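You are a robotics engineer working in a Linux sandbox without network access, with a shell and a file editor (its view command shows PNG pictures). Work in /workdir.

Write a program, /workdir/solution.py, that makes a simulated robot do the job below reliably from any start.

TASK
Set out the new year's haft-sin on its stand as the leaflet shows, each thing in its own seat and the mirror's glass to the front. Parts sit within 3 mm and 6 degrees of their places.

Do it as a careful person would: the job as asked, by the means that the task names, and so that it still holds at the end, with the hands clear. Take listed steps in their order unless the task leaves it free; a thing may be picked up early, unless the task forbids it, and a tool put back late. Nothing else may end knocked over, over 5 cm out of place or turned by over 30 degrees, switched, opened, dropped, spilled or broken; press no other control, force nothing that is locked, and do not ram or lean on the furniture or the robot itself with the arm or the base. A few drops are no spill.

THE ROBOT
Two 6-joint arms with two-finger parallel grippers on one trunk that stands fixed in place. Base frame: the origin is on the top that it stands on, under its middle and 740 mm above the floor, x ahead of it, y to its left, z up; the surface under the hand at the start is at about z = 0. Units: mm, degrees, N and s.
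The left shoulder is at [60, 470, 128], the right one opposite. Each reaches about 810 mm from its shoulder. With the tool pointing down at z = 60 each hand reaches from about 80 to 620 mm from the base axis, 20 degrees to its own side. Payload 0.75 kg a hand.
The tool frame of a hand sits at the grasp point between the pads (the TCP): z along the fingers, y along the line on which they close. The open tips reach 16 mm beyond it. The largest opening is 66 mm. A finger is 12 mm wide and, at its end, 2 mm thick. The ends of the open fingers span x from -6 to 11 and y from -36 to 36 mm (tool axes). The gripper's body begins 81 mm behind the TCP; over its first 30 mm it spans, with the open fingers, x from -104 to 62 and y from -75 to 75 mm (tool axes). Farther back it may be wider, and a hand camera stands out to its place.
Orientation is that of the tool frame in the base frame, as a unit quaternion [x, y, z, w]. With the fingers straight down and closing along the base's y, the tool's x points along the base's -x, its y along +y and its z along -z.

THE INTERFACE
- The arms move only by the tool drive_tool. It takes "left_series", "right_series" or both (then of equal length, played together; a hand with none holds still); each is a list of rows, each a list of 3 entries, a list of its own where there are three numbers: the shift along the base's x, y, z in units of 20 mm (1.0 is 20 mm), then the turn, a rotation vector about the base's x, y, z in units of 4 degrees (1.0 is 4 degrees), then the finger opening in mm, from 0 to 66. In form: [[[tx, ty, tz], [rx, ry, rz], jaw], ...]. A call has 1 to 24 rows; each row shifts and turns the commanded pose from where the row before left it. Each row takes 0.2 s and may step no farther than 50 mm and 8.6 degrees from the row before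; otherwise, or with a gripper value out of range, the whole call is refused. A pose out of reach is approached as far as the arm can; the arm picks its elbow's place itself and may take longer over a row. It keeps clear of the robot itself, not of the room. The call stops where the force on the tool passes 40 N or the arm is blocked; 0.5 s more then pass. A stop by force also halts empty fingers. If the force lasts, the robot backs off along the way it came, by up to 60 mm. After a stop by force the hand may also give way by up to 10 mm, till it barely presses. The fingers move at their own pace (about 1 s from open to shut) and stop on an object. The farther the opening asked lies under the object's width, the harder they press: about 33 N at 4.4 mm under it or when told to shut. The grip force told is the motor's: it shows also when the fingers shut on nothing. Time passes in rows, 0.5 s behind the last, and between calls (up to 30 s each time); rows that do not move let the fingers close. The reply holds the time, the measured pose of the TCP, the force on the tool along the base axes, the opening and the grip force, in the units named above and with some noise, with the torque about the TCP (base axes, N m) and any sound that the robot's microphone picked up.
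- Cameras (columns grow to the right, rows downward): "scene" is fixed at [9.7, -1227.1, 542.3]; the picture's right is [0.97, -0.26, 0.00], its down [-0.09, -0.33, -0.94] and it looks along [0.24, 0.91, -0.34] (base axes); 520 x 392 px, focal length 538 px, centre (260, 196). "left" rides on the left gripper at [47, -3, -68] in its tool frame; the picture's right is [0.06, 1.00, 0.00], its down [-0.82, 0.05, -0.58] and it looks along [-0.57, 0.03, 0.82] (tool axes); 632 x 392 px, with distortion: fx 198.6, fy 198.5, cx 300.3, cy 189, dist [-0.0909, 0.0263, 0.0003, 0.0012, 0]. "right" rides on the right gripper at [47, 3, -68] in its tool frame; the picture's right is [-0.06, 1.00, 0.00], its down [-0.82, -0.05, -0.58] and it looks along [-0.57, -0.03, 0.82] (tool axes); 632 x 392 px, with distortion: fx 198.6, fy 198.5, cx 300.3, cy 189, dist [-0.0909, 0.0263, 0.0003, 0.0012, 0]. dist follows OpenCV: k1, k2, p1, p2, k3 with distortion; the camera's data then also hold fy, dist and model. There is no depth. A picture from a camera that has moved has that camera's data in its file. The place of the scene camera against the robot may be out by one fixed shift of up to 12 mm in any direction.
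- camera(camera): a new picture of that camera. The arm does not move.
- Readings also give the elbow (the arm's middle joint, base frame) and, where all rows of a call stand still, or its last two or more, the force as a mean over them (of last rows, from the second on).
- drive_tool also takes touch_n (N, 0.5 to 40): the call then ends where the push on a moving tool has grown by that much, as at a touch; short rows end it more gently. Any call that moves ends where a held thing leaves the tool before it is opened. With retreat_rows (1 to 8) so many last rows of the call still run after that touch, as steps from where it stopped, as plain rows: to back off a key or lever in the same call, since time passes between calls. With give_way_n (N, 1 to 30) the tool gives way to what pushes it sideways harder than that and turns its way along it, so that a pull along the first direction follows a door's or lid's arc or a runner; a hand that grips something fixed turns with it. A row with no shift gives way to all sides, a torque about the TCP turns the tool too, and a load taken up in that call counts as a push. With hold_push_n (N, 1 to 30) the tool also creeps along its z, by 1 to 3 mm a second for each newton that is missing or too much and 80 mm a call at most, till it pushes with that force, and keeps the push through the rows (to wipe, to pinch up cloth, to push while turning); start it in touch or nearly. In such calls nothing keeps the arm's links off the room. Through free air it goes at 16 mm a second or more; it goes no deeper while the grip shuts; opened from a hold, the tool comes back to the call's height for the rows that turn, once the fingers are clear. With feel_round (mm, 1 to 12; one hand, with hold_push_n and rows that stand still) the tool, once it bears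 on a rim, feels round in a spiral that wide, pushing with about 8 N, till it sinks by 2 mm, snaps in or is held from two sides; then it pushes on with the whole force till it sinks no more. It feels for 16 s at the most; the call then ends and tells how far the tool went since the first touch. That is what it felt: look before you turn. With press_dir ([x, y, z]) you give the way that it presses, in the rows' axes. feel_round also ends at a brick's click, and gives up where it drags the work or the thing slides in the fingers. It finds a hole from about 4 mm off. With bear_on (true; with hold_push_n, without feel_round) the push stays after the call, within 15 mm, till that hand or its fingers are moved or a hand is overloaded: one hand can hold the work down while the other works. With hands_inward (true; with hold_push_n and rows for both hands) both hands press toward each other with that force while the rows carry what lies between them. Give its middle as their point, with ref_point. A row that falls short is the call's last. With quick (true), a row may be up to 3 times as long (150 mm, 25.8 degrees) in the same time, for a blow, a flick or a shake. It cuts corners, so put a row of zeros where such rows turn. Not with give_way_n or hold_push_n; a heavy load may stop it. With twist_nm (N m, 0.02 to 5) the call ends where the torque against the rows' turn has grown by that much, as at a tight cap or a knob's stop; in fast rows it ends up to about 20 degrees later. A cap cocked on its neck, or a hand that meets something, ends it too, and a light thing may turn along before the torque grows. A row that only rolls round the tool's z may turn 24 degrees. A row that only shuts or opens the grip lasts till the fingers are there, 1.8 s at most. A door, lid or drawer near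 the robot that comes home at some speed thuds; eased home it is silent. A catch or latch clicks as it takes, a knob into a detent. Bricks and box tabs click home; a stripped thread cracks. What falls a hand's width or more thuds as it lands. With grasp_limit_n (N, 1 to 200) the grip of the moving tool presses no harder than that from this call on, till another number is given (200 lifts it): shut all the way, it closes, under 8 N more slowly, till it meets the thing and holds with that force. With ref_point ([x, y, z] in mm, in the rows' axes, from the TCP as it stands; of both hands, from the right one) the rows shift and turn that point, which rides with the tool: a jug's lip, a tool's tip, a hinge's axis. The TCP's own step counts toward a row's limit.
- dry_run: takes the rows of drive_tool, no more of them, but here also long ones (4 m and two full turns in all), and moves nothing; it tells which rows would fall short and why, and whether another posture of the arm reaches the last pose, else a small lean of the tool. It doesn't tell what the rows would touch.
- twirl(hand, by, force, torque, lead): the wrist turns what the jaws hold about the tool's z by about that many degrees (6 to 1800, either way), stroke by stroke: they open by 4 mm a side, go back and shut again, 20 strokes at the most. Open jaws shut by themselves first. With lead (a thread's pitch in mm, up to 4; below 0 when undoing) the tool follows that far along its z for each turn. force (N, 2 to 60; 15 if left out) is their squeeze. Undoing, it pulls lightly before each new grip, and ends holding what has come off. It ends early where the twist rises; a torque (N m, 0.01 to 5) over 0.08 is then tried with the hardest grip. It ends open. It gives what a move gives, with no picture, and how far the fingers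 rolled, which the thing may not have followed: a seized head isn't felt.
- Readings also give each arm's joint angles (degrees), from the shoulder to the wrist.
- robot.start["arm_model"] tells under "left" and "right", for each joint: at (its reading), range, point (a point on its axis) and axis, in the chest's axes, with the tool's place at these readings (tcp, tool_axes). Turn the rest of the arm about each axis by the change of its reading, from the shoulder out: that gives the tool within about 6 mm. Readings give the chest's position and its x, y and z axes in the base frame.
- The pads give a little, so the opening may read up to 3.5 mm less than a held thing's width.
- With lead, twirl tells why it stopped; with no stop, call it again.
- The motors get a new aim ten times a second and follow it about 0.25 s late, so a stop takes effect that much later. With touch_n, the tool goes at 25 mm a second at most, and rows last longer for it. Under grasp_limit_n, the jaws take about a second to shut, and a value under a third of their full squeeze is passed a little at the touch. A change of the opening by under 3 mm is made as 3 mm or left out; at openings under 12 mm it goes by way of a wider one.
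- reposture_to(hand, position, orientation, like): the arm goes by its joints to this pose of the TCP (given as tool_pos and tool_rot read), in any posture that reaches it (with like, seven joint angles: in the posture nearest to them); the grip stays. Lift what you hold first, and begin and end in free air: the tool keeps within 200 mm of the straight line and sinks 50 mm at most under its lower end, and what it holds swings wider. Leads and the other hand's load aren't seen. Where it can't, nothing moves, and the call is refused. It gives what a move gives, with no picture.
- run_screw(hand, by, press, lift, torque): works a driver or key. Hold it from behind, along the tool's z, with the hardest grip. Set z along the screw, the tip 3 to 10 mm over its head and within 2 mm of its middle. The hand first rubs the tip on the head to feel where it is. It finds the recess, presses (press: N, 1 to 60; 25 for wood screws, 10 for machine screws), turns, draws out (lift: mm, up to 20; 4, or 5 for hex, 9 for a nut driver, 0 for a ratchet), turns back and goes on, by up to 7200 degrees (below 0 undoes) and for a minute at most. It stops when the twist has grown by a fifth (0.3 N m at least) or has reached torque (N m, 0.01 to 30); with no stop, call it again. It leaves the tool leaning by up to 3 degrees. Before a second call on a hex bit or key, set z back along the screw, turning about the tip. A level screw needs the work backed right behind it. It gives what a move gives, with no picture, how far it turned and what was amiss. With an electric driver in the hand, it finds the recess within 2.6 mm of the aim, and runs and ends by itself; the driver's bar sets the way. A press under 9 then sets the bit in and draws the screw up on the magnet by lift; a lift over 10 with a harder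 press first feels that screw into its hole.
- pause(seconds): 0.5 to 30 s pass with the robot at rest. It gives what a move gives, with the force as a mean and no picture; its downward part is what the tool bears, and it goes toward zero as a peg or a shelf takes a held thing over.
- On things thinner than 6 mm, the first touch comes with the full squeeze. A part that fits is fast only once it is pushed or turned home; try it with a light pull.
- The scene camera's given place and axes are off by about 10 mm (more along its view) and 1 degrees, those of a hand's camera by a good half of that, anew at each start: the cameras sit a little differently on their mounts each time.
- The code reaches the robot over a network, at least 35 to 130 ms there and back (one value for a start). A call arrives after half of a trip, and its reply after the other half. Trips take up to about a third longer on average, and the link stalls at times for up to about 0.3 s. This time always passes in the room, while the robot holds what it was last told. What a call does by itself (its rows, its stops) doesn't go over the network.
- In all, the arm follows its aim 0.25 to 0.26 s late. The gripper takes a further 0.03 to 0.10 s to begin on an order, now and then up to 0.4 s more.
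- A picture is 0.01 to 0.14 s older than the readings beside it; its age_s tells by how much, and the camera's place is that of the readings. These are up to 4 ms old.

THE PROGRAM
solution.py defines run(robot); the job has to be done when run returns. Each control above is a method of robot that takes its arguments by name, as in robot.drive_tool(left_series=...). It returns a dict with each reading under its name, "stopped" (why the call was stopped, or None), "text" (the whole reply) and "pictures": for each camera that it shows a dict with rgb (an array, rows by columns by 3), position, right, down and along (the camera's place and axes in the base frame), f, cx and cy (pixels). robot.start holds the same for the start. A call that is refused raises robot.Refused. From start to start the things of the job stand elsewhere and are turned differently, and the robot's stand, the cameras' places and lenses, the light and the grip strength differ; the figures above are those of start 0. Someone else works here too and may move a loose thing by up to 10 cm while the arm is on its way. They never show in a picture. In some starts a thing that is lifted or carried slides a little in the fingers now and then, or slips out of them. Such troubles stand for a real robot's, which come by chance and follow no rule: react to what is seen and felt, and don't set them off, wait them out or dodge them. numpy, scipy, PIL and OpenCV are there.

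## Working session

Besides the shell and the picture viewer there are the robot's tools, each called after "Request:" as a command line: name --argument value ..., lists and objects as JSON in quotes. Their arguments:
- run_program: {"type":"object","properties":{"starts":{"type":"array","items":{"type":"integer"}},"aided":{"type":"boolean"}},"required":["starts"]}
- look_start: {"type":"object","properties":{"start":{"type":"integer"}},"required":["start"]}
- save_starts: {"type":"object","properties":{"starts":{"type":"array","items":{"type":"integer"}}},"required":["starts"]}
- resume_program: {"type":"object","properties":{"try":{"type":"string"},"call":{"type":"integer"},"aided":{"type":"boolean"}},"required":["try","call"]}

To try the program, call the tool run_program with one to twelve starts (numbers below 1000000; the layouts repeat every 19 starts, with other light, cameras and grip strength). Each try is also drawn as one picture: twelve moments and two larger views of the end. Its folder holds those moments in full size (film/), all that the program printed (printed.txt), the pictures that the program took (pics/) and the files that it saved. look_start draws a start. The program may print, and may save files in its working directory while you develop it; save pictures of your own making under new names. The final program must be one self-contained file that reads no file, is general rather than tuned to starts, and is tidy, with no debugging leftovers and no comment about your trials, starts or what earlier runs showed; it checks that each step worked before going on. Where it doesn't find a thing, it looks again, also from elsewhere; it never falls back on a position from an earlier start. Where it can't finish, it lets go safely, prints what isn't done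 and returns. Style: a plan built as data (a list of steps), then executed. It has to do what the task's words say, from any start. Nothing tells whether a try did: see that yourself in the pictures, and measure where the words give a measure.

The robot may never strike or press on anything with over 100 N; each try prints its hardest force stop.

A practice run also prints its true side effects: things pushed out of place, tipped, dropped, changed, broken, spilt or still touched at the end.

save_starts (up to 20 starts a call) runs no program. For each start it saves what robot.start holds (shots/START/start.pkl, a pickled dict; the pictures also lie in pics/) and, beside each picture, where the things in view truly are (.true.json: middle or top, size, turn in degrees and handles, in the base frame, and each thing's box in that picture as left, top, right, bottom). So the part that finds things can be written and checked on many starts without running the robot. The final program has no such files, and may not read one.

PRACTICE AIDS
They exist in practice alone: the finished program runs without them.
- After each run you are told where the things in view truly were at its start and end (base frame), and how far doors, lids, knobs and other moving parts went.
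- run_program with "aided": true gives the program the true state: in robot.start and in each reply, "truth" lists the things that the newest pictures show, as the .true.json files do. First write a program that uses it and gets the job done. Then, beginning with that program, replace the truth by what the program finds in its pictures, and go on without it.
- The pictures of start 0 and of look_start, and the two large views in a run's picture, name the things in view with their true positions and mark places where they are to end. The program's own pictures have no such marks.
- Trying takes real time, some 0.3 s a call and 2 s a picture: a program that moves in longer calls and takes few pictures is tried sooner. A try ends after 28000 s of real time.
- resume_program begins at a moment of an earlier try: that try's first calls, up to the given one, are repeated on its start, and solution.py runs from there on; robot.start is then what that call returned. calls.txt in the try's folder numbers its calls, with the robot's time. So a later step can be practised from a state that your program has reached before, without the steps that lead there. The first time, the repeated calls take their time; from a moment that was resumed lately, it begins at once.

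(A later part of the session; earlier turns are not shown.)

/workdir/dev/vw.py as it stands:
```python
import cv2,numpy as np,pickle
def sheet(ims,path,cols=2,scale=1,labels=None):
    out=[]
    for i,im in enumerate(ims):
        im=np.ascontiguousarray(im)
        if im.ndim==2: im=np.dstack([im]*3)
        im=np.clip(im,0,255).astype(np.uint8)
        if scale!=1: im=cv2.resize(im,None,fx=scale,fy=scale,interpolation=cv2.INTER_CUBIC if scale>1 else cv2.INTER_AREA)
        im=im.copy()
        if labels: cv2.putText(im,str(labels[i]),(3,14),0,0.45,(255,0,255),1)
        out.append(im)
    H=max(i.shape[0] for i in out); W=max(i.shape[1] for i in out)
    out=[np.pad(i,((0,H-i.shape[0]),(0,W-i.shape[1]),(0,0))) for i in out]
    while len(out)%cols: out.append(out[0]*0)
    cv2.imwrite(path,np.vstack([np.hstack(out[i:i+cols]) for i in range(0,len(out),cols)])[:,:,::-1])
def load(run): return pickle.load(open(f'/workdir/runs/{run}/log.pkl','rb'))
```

```bash
cd /workdir; grep -c '^ok' /tmp/ft0; grep -v '^ok' /tmp/ft0; grep '!!' /tmp/ft0; cat /tmp/ft1; cat dev/fake.py dev/fake_top.py dev/x_top.py dev/build.py
```

```text
60
ok   100 L14 right candle (524,-165) tilt 112 head -50 6s | r35/120b>r7/90>
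ok   101 L5 right candle (495,-55) tilt 112 head -40 6s | r42/110b>r8/90>
ok   102 L8 left candle (522,-20) tilt 112 head -160 1s | l9/80>
ok   103 L10 left candle (480,58) tilt 88 head 70 1s | l8/70>
ok   104 L13 right candle (471,-137) tilt 88 head -130 8s | r24/90>
ok   105 L5 right candle (496,-76) tilt 88 head 0 5s | r26/100>
FAIL 106 L10 right candle (486,-78) tilt 88 head 140 625s | r20/90> sp-11 !!right arm has no clear  sp-15 sp-15 sp-15 sp-15 sp-15 sp-15 sp-15 !!there is no place to s  sp-15 sp-15 sp-15 sp-15 sp-15 sp-15 sp-15 
ok   107 L2 right candle (509,-194) tilt 88 head 160 1s | r6/70>
"""kinematic dry run of the planner over the layouts"""
import sys,time,json,glob; sys.path.insert(0,'/workdir/dev')
import lib
from lib import *
KEY={'red egg':'red wooden','blue egg':'blue wooden','candle':'red candle'}
def layout(n):
    T={}
    for f in glob.glob(f'/workdir/shots/{n}/pics/*.true.json'):
        for t in json.load(open(f))['things']: T[(t['name'],*t['centre'][:2])]=t
    T=list(T.values())
    try: T=json.load(open('/workdir/dev/layouts.json'))[str(n)]
    except Exception: pass
    things=[Thing(k,frame((*t['centre'][:2],max(t['foot_top_z'][0],0)))) for t in T for k in KINDS if KEY.get(k.name,k.name) in t['name'] and 'holder' not in t['name']]
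    y0=[t.place[1]+285 for t in things if t.kind is MIRROR][0]
    return things,level_pose(336,y0,0)
class Fake:
    def __init__(s,n):
        s.start=pickle.load(open(f'/workdir/shots/{n}/start.pkl','rb')); s.rows=0
    def pause(s,**k): return s.start
    def camera(s,camera): return s.start
def send(self,commands,jaw=None,still=2,**o):
    self.jaw=self.jaw if jaw is None else min(jaw,OPEN); self.opening=self.jaw if self.jaw else (self.load.kind.width if self.load else W[0])
    self.robot.rows+=len(commands)+still+3
def steer(self,path,still=2,free=True):
    path=np.atleast_2d(path); self.joints=path[-1]; send(self,path)
W=[0]
Arm.send=send; Arm.steer=steer; Arm.look=lambda s: type('V',(),dict(tool=s.tool,joints=s.joints))()
Arm.reposture=lambda s,p:setattr(s,'adrift',False)
def watch(s,v,t,*a,**k): W[0]=t.kind.width; return True
def watch_load(s,arm,v,*a): arm.load.pose=arm.tool@arm.grip; return True
Job.watch=watch; Job.watch_neighbours=lambda *a:None; Job.watch_load=watch_load; Job.look_by_stand=lambda s,a:a.look(); Job.check=lambda *a:True; Job.sits=lambda *a:True; Job.unhidden=lambda *a:None
Job.press_home=lambda s,arm,w,seat,bottom:(arm.lower(arm.grip[:3,3],bottom),True)[1]
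Job.search_table=lambda s:None; Job.survey=lambda s:None
lib.measure=lambda looks,kind,guess,*a,**k:Fit(guess,None,100,1.)
lib.truth=lambda *a:''
log=[]
lib.note=lambda *a:log.append(a)
lib.print=lambda *a:None
if __name__=='__main__':
  for n in map(int,sys.argv[2:]):
      t0=time.time(); R=Fake(n); J=Job(R); J.things,J.stand=layout(n); J.surveyed=True; out=[]; log.clear()
      J.holders=[slab(t.pose,*HOLDERS[t.kind]) for t in J.things if t.kind in HOLDERS]
      for arm in J.arms: arm.joints=arm.joints_for(J.aside(arm))
      nm=len(J.missing())
      try: J.work()
      except Trouble as e: print('GIVE UP',e)
      J.finish(); cur=''
      for l in log:
          if l[0]=='STEP': out.append('  '+l[1][:7]+':'); cur=l[1]
          if l[0]=='choose': out.append('%s%.0f/%.0f>'%(l[2][0],l[3],l[7]))
          if l[0]=='TROUBLE': out.append(' !!%s '%l[1])
          if l[0]=='  route' and l[2]<-.5: out.append(' sp%.0f'%l[2])
          if sys.argv[1] in cur: print(*[("%.2f"%x if isinstance(x,(float,np.floating)) else x) for x in l])
      print(n,'y0',J.stand[1,3],'miss',nm,'undone',16-len(J.done),'%.0fs cpu, %d s sim |'%(time.time()-t0,R.rows*.2),''.join(out),flush=True)
"""fake_top.py PATTERN seed0 seed1: planner on toppled things"""
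from fake import *
import fake
def case(seed,pat):
    rng=np.random.default_rng(seed); n=int(rng.integers(19)); R=Fake(n); J=Job(R); J.things,J.stand=layout(n); J.surveyed=True
    J.holders=[slab(t.pose,*HOLDERS[t.kind]) for t in J.things if t.kind in HOLDERS]
    for arm in J.arms: arm.joints=arm.joints_for(J.aside(arm))
    steps=[s for s in PLAN if re.search(pat,s.name) and s.kind.round and s.kind not in J.missing()]
    if not steps: return
    step=steps[rng.integers(len(steps))]
    for s in PLAN[:PLAN.index(step)]:
        t=J.thing_for(s) or (J.things.append(Thing(s.kind,np.eye(4))) or J.things[-1]); t.pose=J.seat(s).pose; J.done[s.name]=t
    for t in J.things:
        if t not in J.done.values() and t.kind.stands and J.behind_stand(Step('',t.kind,0,0)):
            st=J.stops(t)
            if st: t.pose=st[0].pose
    th=J.thing_for(step); th.home=th.pose; k=th.kind; rests=[r for r in k.rests() if 30<angle_between(r[:3,2],Z)<125]
    for _ in range(200):
        p=th.home[:3,3]*[1,1,0]+np.r_[rng.uniform(-70,70,2),0]; y0=J.stand[1,3]; p[2]=6*(p[0]>205 and abs(p[1]-y0)<380)
        th.pose=shifted(rests[rng.integers(len(rests))],p); b=load_balls(k)
        if p[0]<545 and clearance(carry(th.pose,b[:,:3])[None],0,J.clutter(th)[1:])[0]>1: break
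    ax=th.pose[:3,2]; desc='%d L%d %s (%.0f,%.0f) tilt %.0f head %.0f'%(seed,n,step.name,*th.middle[:2],angle_between(ax,Z),np.degrees(np.arctan2(ax[1],ax[0])))
    log.clear(); t0=time.time(); J.perform(step); out=[]
    for l in log:
        if l[0]=='choose': out.append('%s%.0f/%.0f%s>'%(l[2][0],l[3],l[7],'' if l[5] else 'r' if l[9][2]>.99 else 'b'))
        if l[0]=='TROUBLE': out.append(' !!%s '%str(l[1]).replace('the ','')[:22])
        if l[0]=='  route' and l[2]<-2: out.append(' sp%.0f'%l[2])
        if VERB: print(*[("%.2f"%x if isinstance(x,(float,np.floating)) else x) for x in l])
    print('ok  ' if step.name in J.done else 'FAIL',desc,'%.0fs |'%(time.time()-t0),''.join(out)[:150],flush=True)
VERB=len(sys.argv)<4
for seed in range(int(sys.argv[2]),int(sys.argv[-1])+VERB): case(seed,sys.argv[1])
_perform=Job.perform
def topple(J,step,rng):
    th=J.thing_for(step); k=th.kind; note('STEP','drop',step.name)
    grip,price=grips(th); take=np.array([J.stances_at(a,th,Seat(settled(th)),grip)[1]+price for a in J.arms]); side,n=np.unravel_index(take.argmin(),take.shape); arm=J.arms[side]
    J.pick(arm,th,grip[n])
    for _ in range(200):
        h=rng.uniform(0,360); T=nudged(arm.tool,np.r_[rng.uniform(-25,25,2),rng.uniform(-10,5) if k is not CANDLE else rng.uniform(-10,0),turn(Z,h)@X*rng.uniform(45,65)],PINCH)
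        if k is CANDLE: T=shifted(T,(-0,rng.choice([-45,45]),0))
        if strain(arm,T[None])[0]<12 and clearance(*body_balls(arm,arm.joints_for(T)[None],OPEN),J.obstacles(arm))[0]>8:
            try: J.travel(arm,T); break
            except NoWay: pass
    else: note('TROUBLE','no drop pose')
    arm.set_jaw(min(k.width+20,OPEN)); arm.load=None; J.lost.append(th); robot=arm.robot; robot.pause(seconds=2); robot.camera(camera='scene'); note('  dropped',truth(k,th.pose))
    arm.glide(shifted(arm.tool,Z*40))
def perform(J,step,direct=True):
    if not hasattr(J,'rng'):
        J.seed=int(abs(J.arms[0].robot.start['left_tool_pos'][0])*10); J.rng=np.random.default_rng(J.seed); J.dropped=set()
    if direct and step.kind.round and step.name not in J.dropped and J.rng.random()<.5:
        try: topple(J,step,J.rng)
        except Trouble as e: note('TROUBLE','drop',e)
        with suppress(Trouble): J.recover()
    J.dropped.add(step.name)
    _perform(J,step,direct)
Job.perform=perform
import glob,sys,re
src=''.join(open(f).read() for f in sorted(glob.glob('/workdir/src/[a-z]_*.py')))
if sys.argv[1]=='final':
    src=''.join(l for l in src.splitlines(True) if not l.rstrip().endswith('#D'))
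else:
    src+='\n\n'+open('/workdir/dev/rec.py').read()+open('/workdir/dev/resume.py').read()
    if sys.argv[1]!='dev': src+='\n\n'+open(sys.argv[1]).read()
    src+='\n\nrun=recorded(run)\n'
open('/workdir/solution.py','w').write(src); compile(src,'solution.py','exec'); print(len(src.splitlines()),'lines')
```

```bash
cd /workdir; kill -- -$(cat /tmp/bash_jobs.1000/95432e46ab1a/pid); python dev/build.py dev; cd dev; (timeout 550 python fake.py XXX 0 1 2 3 4 5 6 7 8 9 > /tmp/f0 2>&1 &  timeout 550 python fake.py XXX 10 11 12 13 14 15 16 17 18 > /tmp/f1 2>&1; wait); cat /tmp/f0 /tmp/f1 | cut -c1-420
```

```text
2039 lines
0 y0 10.0 miss 1 undone 1 13s cpu, 617 s sim |   left ca:l0/5>  right c:l7/0>r0/5>  left ca:l9/40>  right c:r1/15>  mirror:r7/30>  oleaste: !!not found   sprout :l1/15>  pudding:r7/20>  blue eg:l8/0>r1/0>  red egg:l1/0>  purple :r0/0>  coin bo:l1/10>  yellow :l0/0>  sumac b:r5/25>  garlic:r0/0>  apple:l0/0>  review:  oleaste: !!not found 
1 y0 110.0 miss 1 undone 2 7s cpu, 575 s sim |   blue eg:l9/5>  left ca:l0/0>  right c: !!not found   left ca:l4/30>  mirror:r14/50>  oleaste:r1/15>  sprout :l1/10>  pudding:r9/15>l1/10>  blue eg:r2/5>  red egg:l2/0>  purple :r0/5>  coin bo:l1/0>  yellow :l0/0>  sumac b:l2/15>  garlic:r0/5>  apple:l0/0>  review:  right c: !!not found 
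2 y0 10.0 miss 0 undone 0 9s cpu, 639 s sim |   blue eg:l14/20>  left ca:l0/5>  right c:l8/0>r1/10>  left ca:l9/40>  right c:r1/15>  mirror:r7/30>  oleaste:r1/5>  sprout :l1/15>  pudding:r7/20>  blue eg:r1/0>  red egg:l2/0>  purple :r0/0>  coin bo:l2/15>  yellow :l0/0>  sumac b:l1/15>  garlic:r0/0>  apple:l0/0>  review:
3 y0 10.0 miss 0 undone 0 18s cpu, 649 s sim |   coin bo:l9/15>  left ca:l0/5>  right c:l9/5>r2/20>  left ca:l9/40>  right c:r1/15>  mirror:r7/30>  oleaste:r1/5>  sprout :l2/15>  pudding:r7/20>  blue eg:l9/30>  red egg:l1/0>  purple :r0/0>  coin bo:r1/0>  yellow :l0/0>  sumac b:r5/25>  garlic:r0/0>  apple:l0/0>  review:
4 y0 60.0 miss 0 undone 0 10s cpu, 682 s sim |   garlic:l11/15>  left ca:l1/15>  right c:l6/30>  left ca:l6/35>  right c:r2/25>  mirror:r10/40>  oleaste:r1/15>  sprout :l1/10>  pudding:r8/10>l1/15>  blue eg:l6/25>  red egg:l1/0>  purple :r0/0>  coin bo:l2/15>  yellow :l0/0>  sumac b:r8/10>l0/5>  garlic:r0/0>  apple:l0/0>  review:
5 y0 110.0 miss 0 undone 0 7s cpu, 600 s sim |   left ca:l1/10>  right c:l3/20>  left ca:l4/30>  right c:r4/30>  mirror:r15/50>  oleaste:r2/15>  sprout :l1/10>  pudding:r8/0>l1/15>  blue eg:l4/15>  red egg:l1/0>  purple :r0/5>  coin bo:l1/0>  yellow :l0/0>  sumac b:l0/5>  garlic:r0/5>  apple:l0/0>  review:
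6 y0 60.0 miss 1 undone 1 6s cpu, 581 s sim |   left ca:l3/25>  right c:l6/30>  left ca:l6/35>  right c:r2/25>  mirror:r10/40>  oleaste:r1/15>  sprout :l1/10>  pudding:r9/10>l1/15>  blue eg:l7/25>  red egg:l1/0>  purple :r0/0>  coin bo:l1/0>  yellow :l0/0>  sumac b:l0/5>  garlic:r0/0>  apple: !!not found   review:  apple: !!not found 
7 y0 10.0 miss 0 undone 0 9s cpu, 620 s sim |   left ca:l1/15>  right c:r8/35>  left ca:l9/40>  right c:r1/15>  mirror:r7/30>  oleaste:r1/5>  sprout :l1/15>  pudding:r7/20>  blue eg:l8/0>r1/0>  red egg:l1/0>  purple :r0/0>  coin bo:l2/10>  yellow :l0/0>  sumac b:r5/25>  garlic:r0/0>  apple:l0/0>  review:
8 y0 10.0 miss 1 undone 2 9s cpu, 602 s sim |   left ca:l5/30>  right c:l7/0>r0/5>  left ca:l9/40>  right c:r1/15>  mirror:r7/30>  oleaste:r1/5>  sprout :l1/15>  pudding:r7/20>  blue eg:l8/0>r1/0>  red egg:l1/0>  purple :r0/0>  coin bo:l2/10>  yellow : !!not found   sumac b:r5/25>  garlic:r0/0>  review:  yellow : !!not found 
9 y0 -40.0 miss 0 undone 0 11s cpu, 682 s sim |   sprout :r11/20>  left ca:l0/10>  right c:l8/15>r0/0>  left ca:r8/35>  right c:r0/10>  mirror:r4/20>  oleaste:r1/5>  sprout :r1/15>  pudding:r4/15>  blue eg:l8/0>r1/0>  red egg:l1/0>  purple :r0/5>  coin bo:l3/20>  yellow :l0/5>  sumac b:r2/15>  garlic:r0/0>  apple:l1/10>  review:
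10 y0 110.0 miss 0 undone 0 7s cpu, 588 s sim |   left ca:l0/5>  right c:l3/20>  left ca:l4/30>  right c:r4/30>  mirror:r16/50>  oleaste:r1/15>  sprout :l1/10>  pudding:r8/0>l1/15>  blue eg:l4/15>  red egg:l1/0>  purple :r0/5>  coin bo:l1/0>  yellow :l0/0>  sumac b:l1/15>  garlic:r0/5>  apple:l0/0>  review:
11 y0 10.0 miss 0 undone 0 14s cpu, 638 s sim |   blue eg:l10/20>  left ca:l5/30>  right c:l7/0>r0/5>  left ca:l9/40>  right c:r1/15>  mirror:r7/30>  oleaste:r1/5>  sprout :l1/15>  pudding:r7/20>  blue eg:r1/0>  red egg:l1/0>  purple :r0/0>  coin bo:l2/10>  yellow :l0/0>  sumac b:r5/25>  garlic:r0/0>  apple:l0/5>  review:
12 y0 10.0 miss 0 undone 0 15s cpu, 661 s sim |   left ca:l5/30>  right c:l7/0>r0/10>  left ca:l10/40>  right c:r1/15>  mirror:r7/30>  oleaste:r1/5>  sprout :l1/15>  pudding:r7/20>  blue eg:l8/0>r1/0>  red egg:l1/0>  purple :r0/0>  coin bo:l2/20>  yellow :l0/0>  sumac b:r5/25>  garlic:r0/0>  apple:l0/0>  review:
13 y0 10.0 miss 0 undone 0 10s cpu, 672 s sim |   garlic:l11/25>  left ca:l1/15>  right c:l7/5>r0/5>  left ca:l9/40>  right c:r1/15>  mirror:r7/30>  oleaste:r1/5>  sprout :l1/15>  pudding:l6/25>  blue eg:l9/0>r2/5>  red egg:l1/0>  purple :r0/0>  coin bo:l2/10>  yellow :l0/0>  sumac b:r6/25>  garlic:r0/0>  apple:l0/0>  review:
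14 y0 10.0 miss 0 undone 0 16s cpu, 660 s sim |   apple:l8/15>  left ca:l0/5>  right c:r7/25>  left ca:l9/40>  right c:r1/15>  mirror:r7/30>  oleaste:r1/5>  sprout :l1/15>  pudding:r7/20>  blue eg:l9/10>r1/0>  red egg:l1/0>  purple :r0/0>  coin bo:l2/10>  yellow :l0/0>  sumac b:r5/25>  garlic:r0/0>  apple:l0/0>  review:
15 y0 10.0 miss 0 undone 0 16s cpu, 644 s sim |   blue eg:l10/10>  left ca:l0/10>  right c:l8/10>r0/5>  left ca:l9/40>  right c:r1/15>  mirror:r7/30>  oleaste:r1/5>  sprout :l1/15>  pudding:r7/20>  blue eg:r2/5>  red egg:l2/0>  purple :r0/0>  coin bo:l2/15>  yellow :l0/0>  sumac b:r5/25>  garlic:r0/0>  apple:l2/20>  review:
16 y0 10.0 miss 2 undone 2 14s cpu, 536 s sim |   left ca:l1/20>  right c:l8/35>  left ca:l9/40>  right c:r1/15>  mirror:r7/30>  oleaste: !!not found   sprout :r1/15>  pudding:r7/20>  blue eg:l8/0>r1/0>  red egg:l1/0>  purple :r0/0>  coin bo:l1/5>  yellow :l0/0>  sumac b:r5/25>  garlic:r0/0>  apple: !!not found   review:  oleaste: !!not found   apple: !!not found 
17 y0 10.0 miss 0 undone 0 9s cpu, 627 s sim |   blue eg:l9/15>  left ca:l6/30>  right c:l8/5>r1/10>  left ca:l9/40>  right c:r1/15>  mirror:r7/30>  oleaste:r1/5>  sprout :l1/15>  pudding:r7/20>  blue eg:r1/0>  red egg:l1/0>  purple :r0/0>  coin bo:l2/10>  yellow :l0/0>  sumac b:l3/20>  garlic:r0/0>  apple:l0/0>  review:
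18 y0 10.0 miss 0 undone 0 9s cpu, 604 s sim |   blue eg:l9/15>  left ca:l1/15>  right c:r5/30>  left ca:l10/40>  right c:r1/15>  mirror:r7/30>  oleaste:r1/5>  sprout :l1/15>  pudding:r7/20>  blue eg:r1/0>  red egg:l1/0>  purple :r0/0>  coin bo:l2/10>  yellow :l0/0>  sumac b:r5/25>  garlic:r0/0>  apple:l0/0>  review:
```

```bash
cd /workdir; cat dev/rec.py dev/resume.py dev/steps.py; cat dev/lib.py
```

```text
import pickle,traceback,time
np.set_printoptions(precision=2,suppress=True,linewidth=200)
class Rec:
    now=0; calls=0; truth=None
    def __init__(s,r):
        s._r=r; s.start=r.start; s.Refused=r.Refused; s.f=open('log.pkl','wb'); pickle.dump(r.start,s.f); Rec.truth=r.start.get('truth')
    def __getattr__(s,name):
        def call(**kw):
            o=getattr(s._r,name)(**kw); Rec.now=o.get('t',Rec.now); Rec.calls+=1; Rec.last=o
            if 'truth' in o: Rec.truth=o['truth']
            e=dict(o); e['pictures']={k:{a:b for a,b in p.items() if a!='rgb'} for k,p in o.get('pictures',{}).items()}
            pickle.dump((name,kw,e),s.f); s.f.flush(); return o
        return call
def note(*a):
    with open('dbg.txt','a') as f: print('%d/%.0f'%(Rec.calls,Rec.now),*[('%.2f'%x if isinstance(x,(float,np.floating)) else x) for x in a],file=f)
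def recorded(run):
    def wrapped(robot):
        try: run(Rec(robot))
        except Exception: note(traceback.format_exc()); raise
        note('end cpu',time.process_time())
    return wrapped
def truth(kind,pose):
    T=Rec.truth
    if isinstance(T,dict): T=T.get('things')
    if not T: return ''
    key={'red egg':'red wooden','blue egg':'blue wooden','candle':'red candle'}.get(kind.name,kind.name)
    c=[t for t in T if key in t['name'] and 'holder' not in t['name']]
    if not c: return 'T-'
    t=min(c,key=lambda t:length(np.array(t['centre'][:2])-pose[:2,3]))
    return 'T %g,%g,%g t%g'%(*t['centre'][:2],t['foot_top_z'][0],t['tilt'])
def dump(arm):
    J=Rec.job
    with open('state.pkl','ab') as f: pickle.dump((Rec.calls,dict(stand=J.stand,holders=J.holders,homes=[t.home for t in J.things],things=[(t.kind.name,t.pose) for t in J.things],done={k:J.things.index(t) for k,t in getattr(J,'done',{}).items() if t in J.things},arms=[dict(joints=a.joints,opening=a.opening,flaws=a.flaws,correction=a.correction,adrift=a.adrift,sag=a.sag,grip=a.grip,first_grip=a.first_grip,load=J.things.index(a.load) if a.load else None) for a in J.arms])),f)
def resumed(robot,run,call):
    """the job as it stood at a picture of an earlier try"""
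    f=open(f'/workdir/runs/{run}/state.pkl','rb')
    while True:
        k,S=pickle.load(f)
        if k==call: break
    f=open(f'/workdir/runs/{run}/log.pkl','rb'); start=pickle.load(f); L=[pickle.load(f) for _ in range(call)]
    J=Job.__new__(Job); J.arms=[]; Rec.job=J
    J.stand=S['stand']; J.surveyed=True; J.holders=S['holders']; J.lost=[]; J.shunned=[]
    J.things=[Thing(next(k for k in KINDS if k.name==n),p) for n,p in S['things']]; J.done={k:J.things[i] for k,i in S['done'].items()}
    for t,h in zip(J.things,S['homes']): t.home=h
    for side,d in zip(('left','right'),S['arms']):
        a=Arm.__new__(Arm); a.robot,a.side=robot,side; m=start['arm_model'][side]
        a.linkage=Linkage(np.add(start['chest position'],m['point'][1]),np.sign(m['axis'][0][2])); a.sag=np.zeros(6); a.jaw=OPEN; a.load=None; first=True
        for n,kw,o in L:
            if n=='pause' and first: a.read(o); q0=a.joints
            if n=='camera' and kw['camera']==side and first: a.mount=inverse(a.linkage.forward(q0))@camera_pose(o['pictures'][side]); first=False
            if n=='reposture_to' and kw['hand']==side: a.command=frame(kw['position'],Rotation.from_quat(kw['orientation']).as_matrix())
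            if n=='drive_tool' and side+'_series' in kw:
                for t,r,a.jaw in kw[side+'_series']: a.command=nudged(a.command,np.r_[np.array(t)*20,np.array(r)*4])
                if o['stopped']: a.read(o); a.command=a.linkage.forward(a.joints)
        a.__dict__.update(d); a.load=None if d['load'] is None else J.things[d['load']]; J.arms.append(a)
    return J
"""steps.py RUN...: one line a step: seconds, picks, aims, line-ups, lowerings, verdicts"""
import sys,re,glob
for pat in sys.argv[1:]:
  for d in sorted(glob.glob('/workdir/runs/'+pat+'*')):
    t=open(d+'/dbg.txt').read(); parts=re.split(r'(?m)^(?=\d+/\d+ STEP)',t); print('==',d[14:],*re.findall(r'sightings (.*)',t)[:1],len(re.findall(' found ',parts[0])),'found',*re.findall(r'end cpu.*',t))
    for p in parts[1:]:
        ts=re.findall(r'(?m)^\d+/(\d+)',p); n=lambda w:len(re.findall(' '+w+' ',p))
        ch=re.findall(r'choose .*?(left|right) (\S+) direct.*?lean (\d+)',p)
        ck=re.findall(r'check (\S+) (\d+) (\S+) \[([^\]]*)\] \[([^\]]*)\] ?(.*)',p)
        f=lambda s:','.join('%.1f'%float(x) for x in s.split())
        print(p.split('\n')[0].split('STEP ')[1][:9].ljust(9),p.split('/')[0],'%ds'%(int(ts[-1])-int(ts[0])),'+'.join(c[0][0]+c[2] for c in ch),'a%d l%d d%d c%d k%d'%(n('aim'),n('line'),n('down'),n('caught'),n('check')),*['%s %s [%s] %s'%(c[0],c[2],f(c[4]),c[5]) for c in ck[-1:]],*re.findall(r'((?:TROUBLE|STRUCK|neighbour) .{,60})',p))
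    if 'Traceback' in t: print(t[t.index('Traceback'):][-900:])
import glob,pickle,warnings,numpy as np
for f in sorted(glob.glob('/workdir/src/[a-z]_*.py')): exec(compile(open(f).read(),f,'exec'),globals())
from vw import sheet,load
from replay import Player,End
def note(*a):
    if LOUD[0]: print(*[("%.2f"%x if isinstance(x,(float,np.floating)) else x) for x in a])
LOUD=[True]
np.set_printoptions(precision=2,suppress=True,linewidth=200)
def mkview(l):
    v=View(l['pic'],None,l['o'][l['side']+'_opening']); p,R,tp,tR=l['cam']; v.pose=frame(p,R); v.tool=frame(tp,tR); return v
def show(view,items=(),box=None,sc=2,gam=1,free=None):
    im=(255*np.clip(view.tones@inverse(TONES)*.8,0,1)**gam).astype(np.uint8)
    x0,y0,x1,y1=(0,0,*view.size) if box is None else [int(a) for a in box]
    im=cv2.warpAffine(im,np.array([[sc,0,-x0*sc],[0,sc,-y0*sc]],float),(int((x1-x0)*sc),int((y1-y0)*sc)),flags=cv2.INTER_CUBIC)
    for k,(shape,pose) in enumerate(items):
        P,n,pc=view.outline(shape,pose,view.inside if free is None else free)
        for u in view.project(carry(pose,P)) if len(P) else []:
            a=np.rint((u-[x0,y0])*sc).astype(int)
            if 0<=a[0]<im.shape[1] and 0<=a[1]<im.shape[0]: im[a[1]:a[1]+(2 if sc>1.5 else 1),a[0]:a[0]+(2 if sc>1.5 else 1)]=(0,255,0) if pc[0].colour not in('green','teal') else (255,0,255)
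    return im
def around(view,P,half_mm):
    c=view.project(np.array(P,float)); h=half_mm*198/max(20,carry(inverse(view.pose),np.array(P,float))[2]); return [c[0]-h,c[1]-h,c[0]+h,c[1]+h],h
def shapefit(make,par,obs,spread,iters=(4,3,3,2,2,2),fixed=(),psig=3.):
    """obs: dicts with looks, pose; make(par,ob)->shape.  Refines par and the poses together."""
    par=dict(par); keys=[k for k in par if k not in fixed]; p0=dict(par)
    for ob in obs: ob.setdefault('anchor',ob['pose'].copy())
    def dist(view,shape,pose,idx,pts):
        flat=[p for s in shape for p in [s]+s.decals]; H={id(p):px for p,px,_ in view.hulls(shape,pose)}; out=np.zeros(len(pts))
        for i in np.unique(idx):
            px=H.get(id(flat[i]))
            if px is None: continue
            s=np.roll(px,-1,0)-px; L=length(s,axis=1); g=L>1e-6; n=s[g,::-1]*[1,-1]/L[g,None]
            out[idx==i]=(pts[idx==i]@n.T-(px[g]*n).sum(1)).max(1)
        return out
    for reach in iters:
        Hs=np.eye(len(keys))/psig**2; bs=np.array([(p0[k]-par[k]) for k in keys])/psig**2; errs=[]
        for ob in obs:
            sh=make(par,ob); flat=[p for s in sh for p in [s]+s.decals]; M=[]
            for view,free in ob['looks']:
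                P,n,pc=view.outline(sh,ob['pose'],free)
                if not len(P): continue
                px=view.project(carry(ob['pose'],P)); d,st=view.edges(px,n,np.array([p.dark for p in pc]),reach)
                M.append((view,np.array([flat.index(p) for p in pc]),px+n*d[:,None],np.minimum(st/.12,1)))
            ob['sol']=None
            if not M: continue
            f=lambda s,T:np.concatenate([dist(v,s,T,i,p) for v,i,p,w in M])
            e=f(sh,ob['pose']); W=np.concatenate([m[3] for m in M])/(1+(e/(.3*reach))**2)**2; errs.append(e); ob['share']=(abs(e)<.9).mean()
            J=np.stack([(f(sh,nudged(ob['pose'],d*.05))-e)/.05 for d in np.eye(6)],1)
            Jg=np.stack([(f(make({**par,k:par[k]+.05},ob),ob['pose'])-e)/.05 for k in keys],1)
            Pr=np.diag(1/np.square(ob.get('spread',spread))); Ai=inverse(J.T@(J*W[:,None])+Pr); B=J.T@(Jg*W[:,None]); b=-J.T@(W*e)+Pr@offset(ob['anchor'],ob['pose'])
            Hs+=Jg.T@(Jg*W[:,None])-B.T@Ai@B; bs+=-Jg.T@(W*e)-B.T@Ai@b; ob['sol']=(Ai,B,b)
        dg=np.linalg.solve(Hs,bs)
        for k,x in zip(keys,dg): par[k]+=x
        for ob in obs:
            if ob['sol']: Ai,B,b=ob['sol']; ob['pose']=nudged(ob['pose'],Ai@(b-B@dg))
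    e=np.concatenate(errs); sd=np.sqrt(np.diag(inverse(Hs)))
    print('share %.2f med %.2f'%((abs(e)<.9).mean(),np.median(abs(e))),' '.join('%s=%.2f(%.1f)'%(k,par[k],s) for k,s in zip(keys,sd)))
    return par
def readlog(run):
    f=open(f'/workdir/runs/{run}/log.pkl','rb'); start=pickle.load(f); L=[]
    while True:
        try: L.append(pickle.load(f))
        except (EOFError,pickle.UnpicklingError): return start,L
def q6(o,side): return np.array(o[side+'_joint angles'])[[0,1,3,4,5,6]]
def tool_read(o,side): return frame(o[side+'_tool_pos'],Rotation.from_quat(o[side+'_tool_rot']).as_matrix())
import re,copy
class Past:
    """views of a recorded run, located with the calibration that it found"""
    def __init__(s,run):
        s.P=P=Player(run); s.arms={k:Arm(P,k) for k in ('left','right')}; s.txt=t=open(P.dir+'/dbg.txt').read()
        m=list(re.finditer(r'calibrated \[([^\]]*)\][^\n]*\n *\[\[([^\]]*)\]\s*\[([^\]]*)\]',t))[-1]; n=lambda x:np.array(x.split(),float)
        s.stand=level_pose(*n(m[1])); s.arms['left'].flaws=n(m[2]); s.arms['right'].flaws=n(m[3]); s.states={}
        try:
            f=open(P.dir+'/state.pkl','rb')
            while True: k,v=pickle.load(f); s.states[k]=v
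        except (EOFError,FileNotFoundError,pickle.UnpicklingError): pass
    def calls(s,pat): return [int(l.split('/')[0]) for l in s.txt.splitlines() if re.search(pat,l)]
    def view(s,call):
        k=call-1; n,kw,o=s.P.L[k]; assert n=='camera',n; side=kw['camera']; arm=s.arms[side]; p=o['pictures'][side]; p=dict(p,rgb=cv2.imread(p['file'])[:,:,::-1].copy())
        j=k
        while side+'_opening' not in s.P.L[j][2]: j-=1
        v=arm.locate(View(p,arm.linkage.solve(camera_pose(p)@inverse(arm.mount)),s.P.L[j][2][side+'_opening'])); v.arm=arm; v.truth=o.get('truth'); return v
    def close(s,call):
        v=s.view(call); v.pose,v.tool=v.arm.eye(),np.eye(4); return v
def nums(l,k): return np.array(re.findall(r'\[([^\]]*)\]',l)[k].split(),float)
def crop(v,items,P,half,size=300,**k):
    box,h=around(v,P,half); return show(v,items,box,size/2/h,**k)
def dump(a): pass
def truth(*a): return ''
class Rec: last={'left_finger_force':0,'right_finger_force':0}
def job_at(A,call):
    S=A.states[call]; J=Job.__new__(Job); J.arms=list(A.arms.values()); J.stand=S['stand']; J.surveyed=True; J.holders=S.get('holders',[]); J.lost=[]; J.shunned=[]
    J.things=[Thing(next(k for k in KINDS if k.name==n),p) for n,p in S['things']]; J.done={k:J.things[i] for k,i in S['done'].items()}
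    for a,d in zip(J.arms,S['arms']): a.__dict__.update(d); a.load=None if d['load'] is None else J.things[d['load']]
    return J
```

Request:
run_program --starts '[12,13,14,15]' --aided true

```text
start 12: the program ran to its end; ended at 1108 s after 625 calls; force stops 0; side effects: none; picture: runs/028_start12/film.png
truly, at the start (base frame, mm): white sumac bowl middle [265.0, -215.0, 27.0], turned -90.0 degrees; small yellow bowl middle [279.0, 465.0, 17.0], turned -7.0 degrees; blue coin bowl middle [531.0, 238.0, 25.0], turned 133.0 degrees; small purple bowl middle [295.0, -437.0, 17.0], turned 146.0 degrees; pink pudding bowl middle [417.0, -449.0, 17.0], turned 152.0 degrees; teal sprout bowl middle [140.0, 129.0, 31.0], turned -32.0 degrees; green oleaster bowl middle [114.0, -33.0, 21.0], turned 75.0 degrees; small red apple middle [309.0, 268.0, 26.0], turned 173.0 degrees; garlic bulb middle [449.0, -231.0, 26.0], turned 178.0 degrees; red wooden egg middle [470.0, 325.0, 33.0], turned -90.0 degrees; blue wooden egg middle [373.0, 270.0, 30.0], turned 50.0 degrees; arched mirror middle [505.0, -275.0, 81.0], turned -90.0 degrees; brass candlestick middle [392.0, 365.0, 40.0], turned -93.0 degrees; red candle middle [510.0, -65.0, 49.0], turned -90.0 degrees; brass candlestick middle [507.0, 3.0, 40.0], turned 18.0 degrees; red candle middle [510.0, -135.0, 49.0], turned -90.0 degrees
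truly, at the end (base frame, mm): white sumac bowl middle [261.0, 125.0, 36.0], turned -131.0 degrees; small yellow bowl middle [262.0, 49.0, 32.0], turned -67.0 degrees; blue coin bowl middle [262.0, -28.0, 34.0], turned 123.0 degrees; small purple bowl middle [261.0, -105.0, 32.0], turned 170.0 degrees; pink pudding bowl middle [333.0, 87.0, 32.0], turned 172.0 degrees; teal sprout bowl middle [333.0, 10.0, 46.0], turned -25.0 degrees; green oleaster bowl middle [331.0, -66.0, 36.0], turned 153.0 degrees; small red apple middle [262.0, 48.0, 46.0], turned 148.0 degrees; garlic bulb middle [262.0, -104.0, 47.0], turned -152.0 degrees; red wooden egg middle [336.0, 152.0, 53.0], turned -128.0 degrees; blue wooden egg middle [336.0, -132.0, 53.0], turned -17.0 degrees; arched mirror middle [412.0, 11.0, 102.0], turned -91.0 degrees; brass candlestick middle [413.0, -112.0, 67.0], turned 178.0 degrees; red candle middle [412.0, 132.0, 127.0], turned -54.0 degrees; brass candlestick middle [412.0, 132.0, 67.0], turned 46.0 degrees; red candle middle [412.0, -112.0, 127.0], turned -81.0 degrees
coin bowl: left arm: the coin bowl has slipped out
The haft-sin is set out.

start 13: the program ran to its end; ended at 1019 s after 569 calls; force stops 0; side effects: none; picture: runs/028_start13/film.png
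truly, at the start (base frame, mm): white sumac bowl middle [174.0, -340.0, 21.0], turned 16.0 degrees; small yellow bowl middle [312.0, 466.0, 17.0], turned 12.0 degrees; blue coin bowl middle [355.0, 330.0, 25.0], turned -90.0 degrees; small purple bowl middle [272.0, -256.0, 23.0], turned -10.0 degrees; pink pudding bowl middle [132.0, -182.0, 17.0], turned 147.0 degrees; teal sprout bowl middle [260.0, 286.0, 37.0], turned 95.0 degrees; green oleaster bowl middle [441.0, -229.0, 27.0], turned -110.0 degrees; small red apple middle [151.0, 211.0, 20.0], turned -177.0 degrees; garlic bulb middle [502.0, 25.0, 26.0], turned 122.0 degrees; red wooden egg middle [470.0, 325.0, 33.0], turned -90.0 degrees; blue wooden egg middle [440.0, 245.0, 33.0], turned -90.0 degrees; arched mirror middle [505.0, -275.0, 81.0], turned -90.0 degrees; brass candlestick middle [529.0, 182.0, 40.0], turned -73.0 degrees; red candle middle [510.0, -65.0, 49.0], turned -90.0 degrees; brass candlestick middle [527.0, 273.0, 40.0], turned 46.0 degrees; red candle middle [510.0, -135.0, 49.0], turned -90.0 degrees
truly, at the end (base frame, mm): white sumac bowl middle [262.0, 124.0, 36.0], turned -162.0 degrees; small yellow bowl middle [262.0, 49.0, 32.0], turned -50.0 degrees; blue coin bowl middle [262.0, -29.0, 34.0], turned -87.0 degrees; small purple bowl middle [262.0, -105.0, 32.0], turned -25.0 degrees; pink pudding bowl middle [332.0, 86.0, 32.0], turned 178.0 degrees; teal sprout bowl middle [332.0, 10.0, 46.0], turned 115.0 degrees; green oleaster bowl middle [332.0, -67.0, 36.0], turned -127.0 degrees; small red apple middle [261.0, 48.0, 46.0], turned -166.0 degrees; garlic bulb middle [263.0, -103.0, 47.0], turned 37.0 degrees; red wooden egg middle [336.0, 152.0, 53.0], turned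 -128.0 degrees; blue wooden egg middle [336.0, -132.0, 53.0], turned 179.0 degrees; arched mirror middle [412.0, 10.0, 102.0], turned -90.0 degrees; brass candlestick middle [412.0, 131.0, 67.0], turned -82.0 degrees; red candle middle [412.0, 131.0, 127.0], turned -110.0 degrees; brass candlestick middle [412.0, -111.0, 67.0], turned -28.0 degrees; red candle middle [412.0, -111.0, 127.0], turned -90.0 degrees
oleaster bowl: the oleaster bowl isn't where it was
sumac bowl: right arm: a pose is out of reach
The haft-sin is set out.

start 14: the program ran to its end; ended at 1000 s after 532 calls; force stops 0; side effects: none; picture: runs/028_start14/film.png
truly, at the start (base frame, mm): white sumac bowl middle [235.0, -266.0, 27.0], turned 79.0 degrees; small yellow bowl middle [231.0, 301.0, 23.0], turned 94.0 degrees; blue coin bowl middle [247.0, 437.0, 19.0], turned 65.0 degrees; small purple bowl middle [43.0, -313.0, 17.0], turned -59.0 degrees; pink pudding bowl middle [383.0, -433.0, 17.0], turned -20.0 degrees; teal sprout bowl middle [380.0, 464.0, 31.0], turned 139.0 degrees; green oleaster bowl middle [320.0, -206.0, 27.0], turned -11.0 degrees; small red apple middle [523.0, 155.0, 26.0], turned 122.0 degrees; garlic bulb middle [422.0, -298.0, 26.0], turned -112.0 degrees; red wooden egg middle [496.0, 270.0, 30.0], turned -112.0 degrees; blue wooden egg middle [378.0, 301.0, 30.0], turned -69.0 degrees; arched mirror middle [505.0, -275.0, 81.0], turned -90.0 degrees; brass candlestick middle [283.0, 219.0, 40.0], turned -48.0 degrees; red candle middle [510.0, -65.0, 49.0], turned -90.0 degrees; brass candlestick middle [509.0, -9.0, 40.0], turned -88.0 degrees; red candle middle [510.0, -135.0, 49.0], turned -90.0 degrees
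truly, at the end (base frame, mm): white sumac bowl middle [262.0, 125.0, 36.0], turned 144.0 degrees; small yellow bowl middle [261.0, 48.0, 32.0], turned 83.0 degrees; blue coin bowl middle [261.0, -27.0, 34.0], turned 53.0 degrees; small purple bowl middle [262.0, -103.0, 32.0], turned -133.0 degrees; pink pudding bowl middle [333.0, 86.0, 32.0], turned 90.0 degrees; teal sprout bowl middle [332.0, 10.0, 46.0], turned 113.0 degrees; green oleaster bowl middle [332.0, -66.0, 36.0], turned 101.0 degrees; small red apple middle [260.0, 48.0, 46.0], turned 100.0 degrees; garlic bulb middle [263.0, -104.0, 47.0], turned -72.0 degrees; red wooden egg middle [336.0, 152.0, 53.0], turned -117.0 degrees; blue wooden egg middle [336.0, -132.0, 53.0], turned -138.0 degrees; arched mirror middle [412.0, 10.0, 102.0], turned -90.0 degrees; brass candlestick middle [411.0, 133.0, 67.0], turned -40.0 degrees; red candle middle [411.0, 133.0, 127.0], turned -100.0 degrees; brass candlestick middle [412.0, -112.0, 67.0], turned -104.0 degrees; red candle middle [412.0, -112.0, 127.0], turned -88.0 degrees
The haft-sin is set out.

start 15: the program ran to its end; ended at 985 s after 568 calls; force stops 0; side effects: none; picture: runs/028_start15/film.png
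truly, at the start (base frame, mm): white sumac bowl middle [101.0, -189.0, 21.0], turned 38.0 degrees; small yellow bowl middle [228.0, 290.0, 23.0], turned 78.0 degrees; blue coin bowl middle [132.0, 332.0, 19.0], turned 83.0 degrees; small purple bowl middle [404.0, -322.0, 23.0], turned -42.0 degrees; pink pudding bowl middle [299.0, -449.0, 17.0], turned -155.0 degrees; teal sprout bowl middle [159.0, 163.0, 31.0], turned -32.0 degrees; green oleaster bowl middle [153.0, -32.0, 21.0], turned 118.0 degrees; small red apple middle [532.0, 427.0, 20.0], turned 179.0 degrees; garlic bulb middle [395.0, -235.0, 26.0], turned 126.0 degrees; red wooden egg middle [349.0, 438.0, 24.0], turned 153.0 degrees; blue wooden egg middle [512.0, 156.0, 30.0], turned 102.0 degrees; arched mirror middle [505.0, -275.0, 81.0], turned -90.0 degrees; brass candlestick middle [526.0, 229.0, 40.0], turned -134.0 degrees; red candle middle [510.0, -65.0, 49.0], turned -90.0 degrees; brass candlestick middle [532.0, 331.0, 40.0], turned -71.0 degrees; red candle middle [510.0, -135.0, 49.0], turned -90.0 degrees
truly, at the end (base frame, mm): white sumac bowl middle [263.0, 125.0, 36.0], turned 76.0 degrees; small yellow bowl middle [262.0, 47.0, 32.0], turned 62.0 degrees; blue coin bowl middle [262.0, -28.0, 34.0], turned -59.0 degrees; small purple bowl middle [262.0, -104.0, 32.0], turned -38.0 degrees; pink pudding bowl middle [332.0, 87.0, 32.0], turned -53.0 degrees; teal sprout bowl middle [332.0, 10.0, 46.0], turned -38.0 degrees; green oleaster bowl middle [332.0, -66.0, 36.0], turned 177.0 degrees; small red apple middle [261.0, 49.0, 46.0], turned 111.0 degrees; garlic bulb middle [262.0, -103.0, 47.0], turned 152.0 degrees; red wooden egg middle [336.0, 152.0, 53.0], turned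 180.0 degrees; blue wooden egg middle [336.0, -131.0, 53.0], turned 80.0 degrees; arched mirror middle [412.0, 10.0, 102.0], turned -91.0 degrees; brass candlestick middle [412.0, 133.0, 67.0], turned -150.0 degrees; red candle middle [412.0, 133.0, 127.0], turned -63.0 degrees; brass candlestick middle [413.0, -113.0, 67.0], turned -170.0 degrees; red candle middle [413.0, -113.0, 127.0], turned -87.0 degrees
yellow bowl: left arm: the yellow bowl has slipped out
The haft-sin is set out.
```

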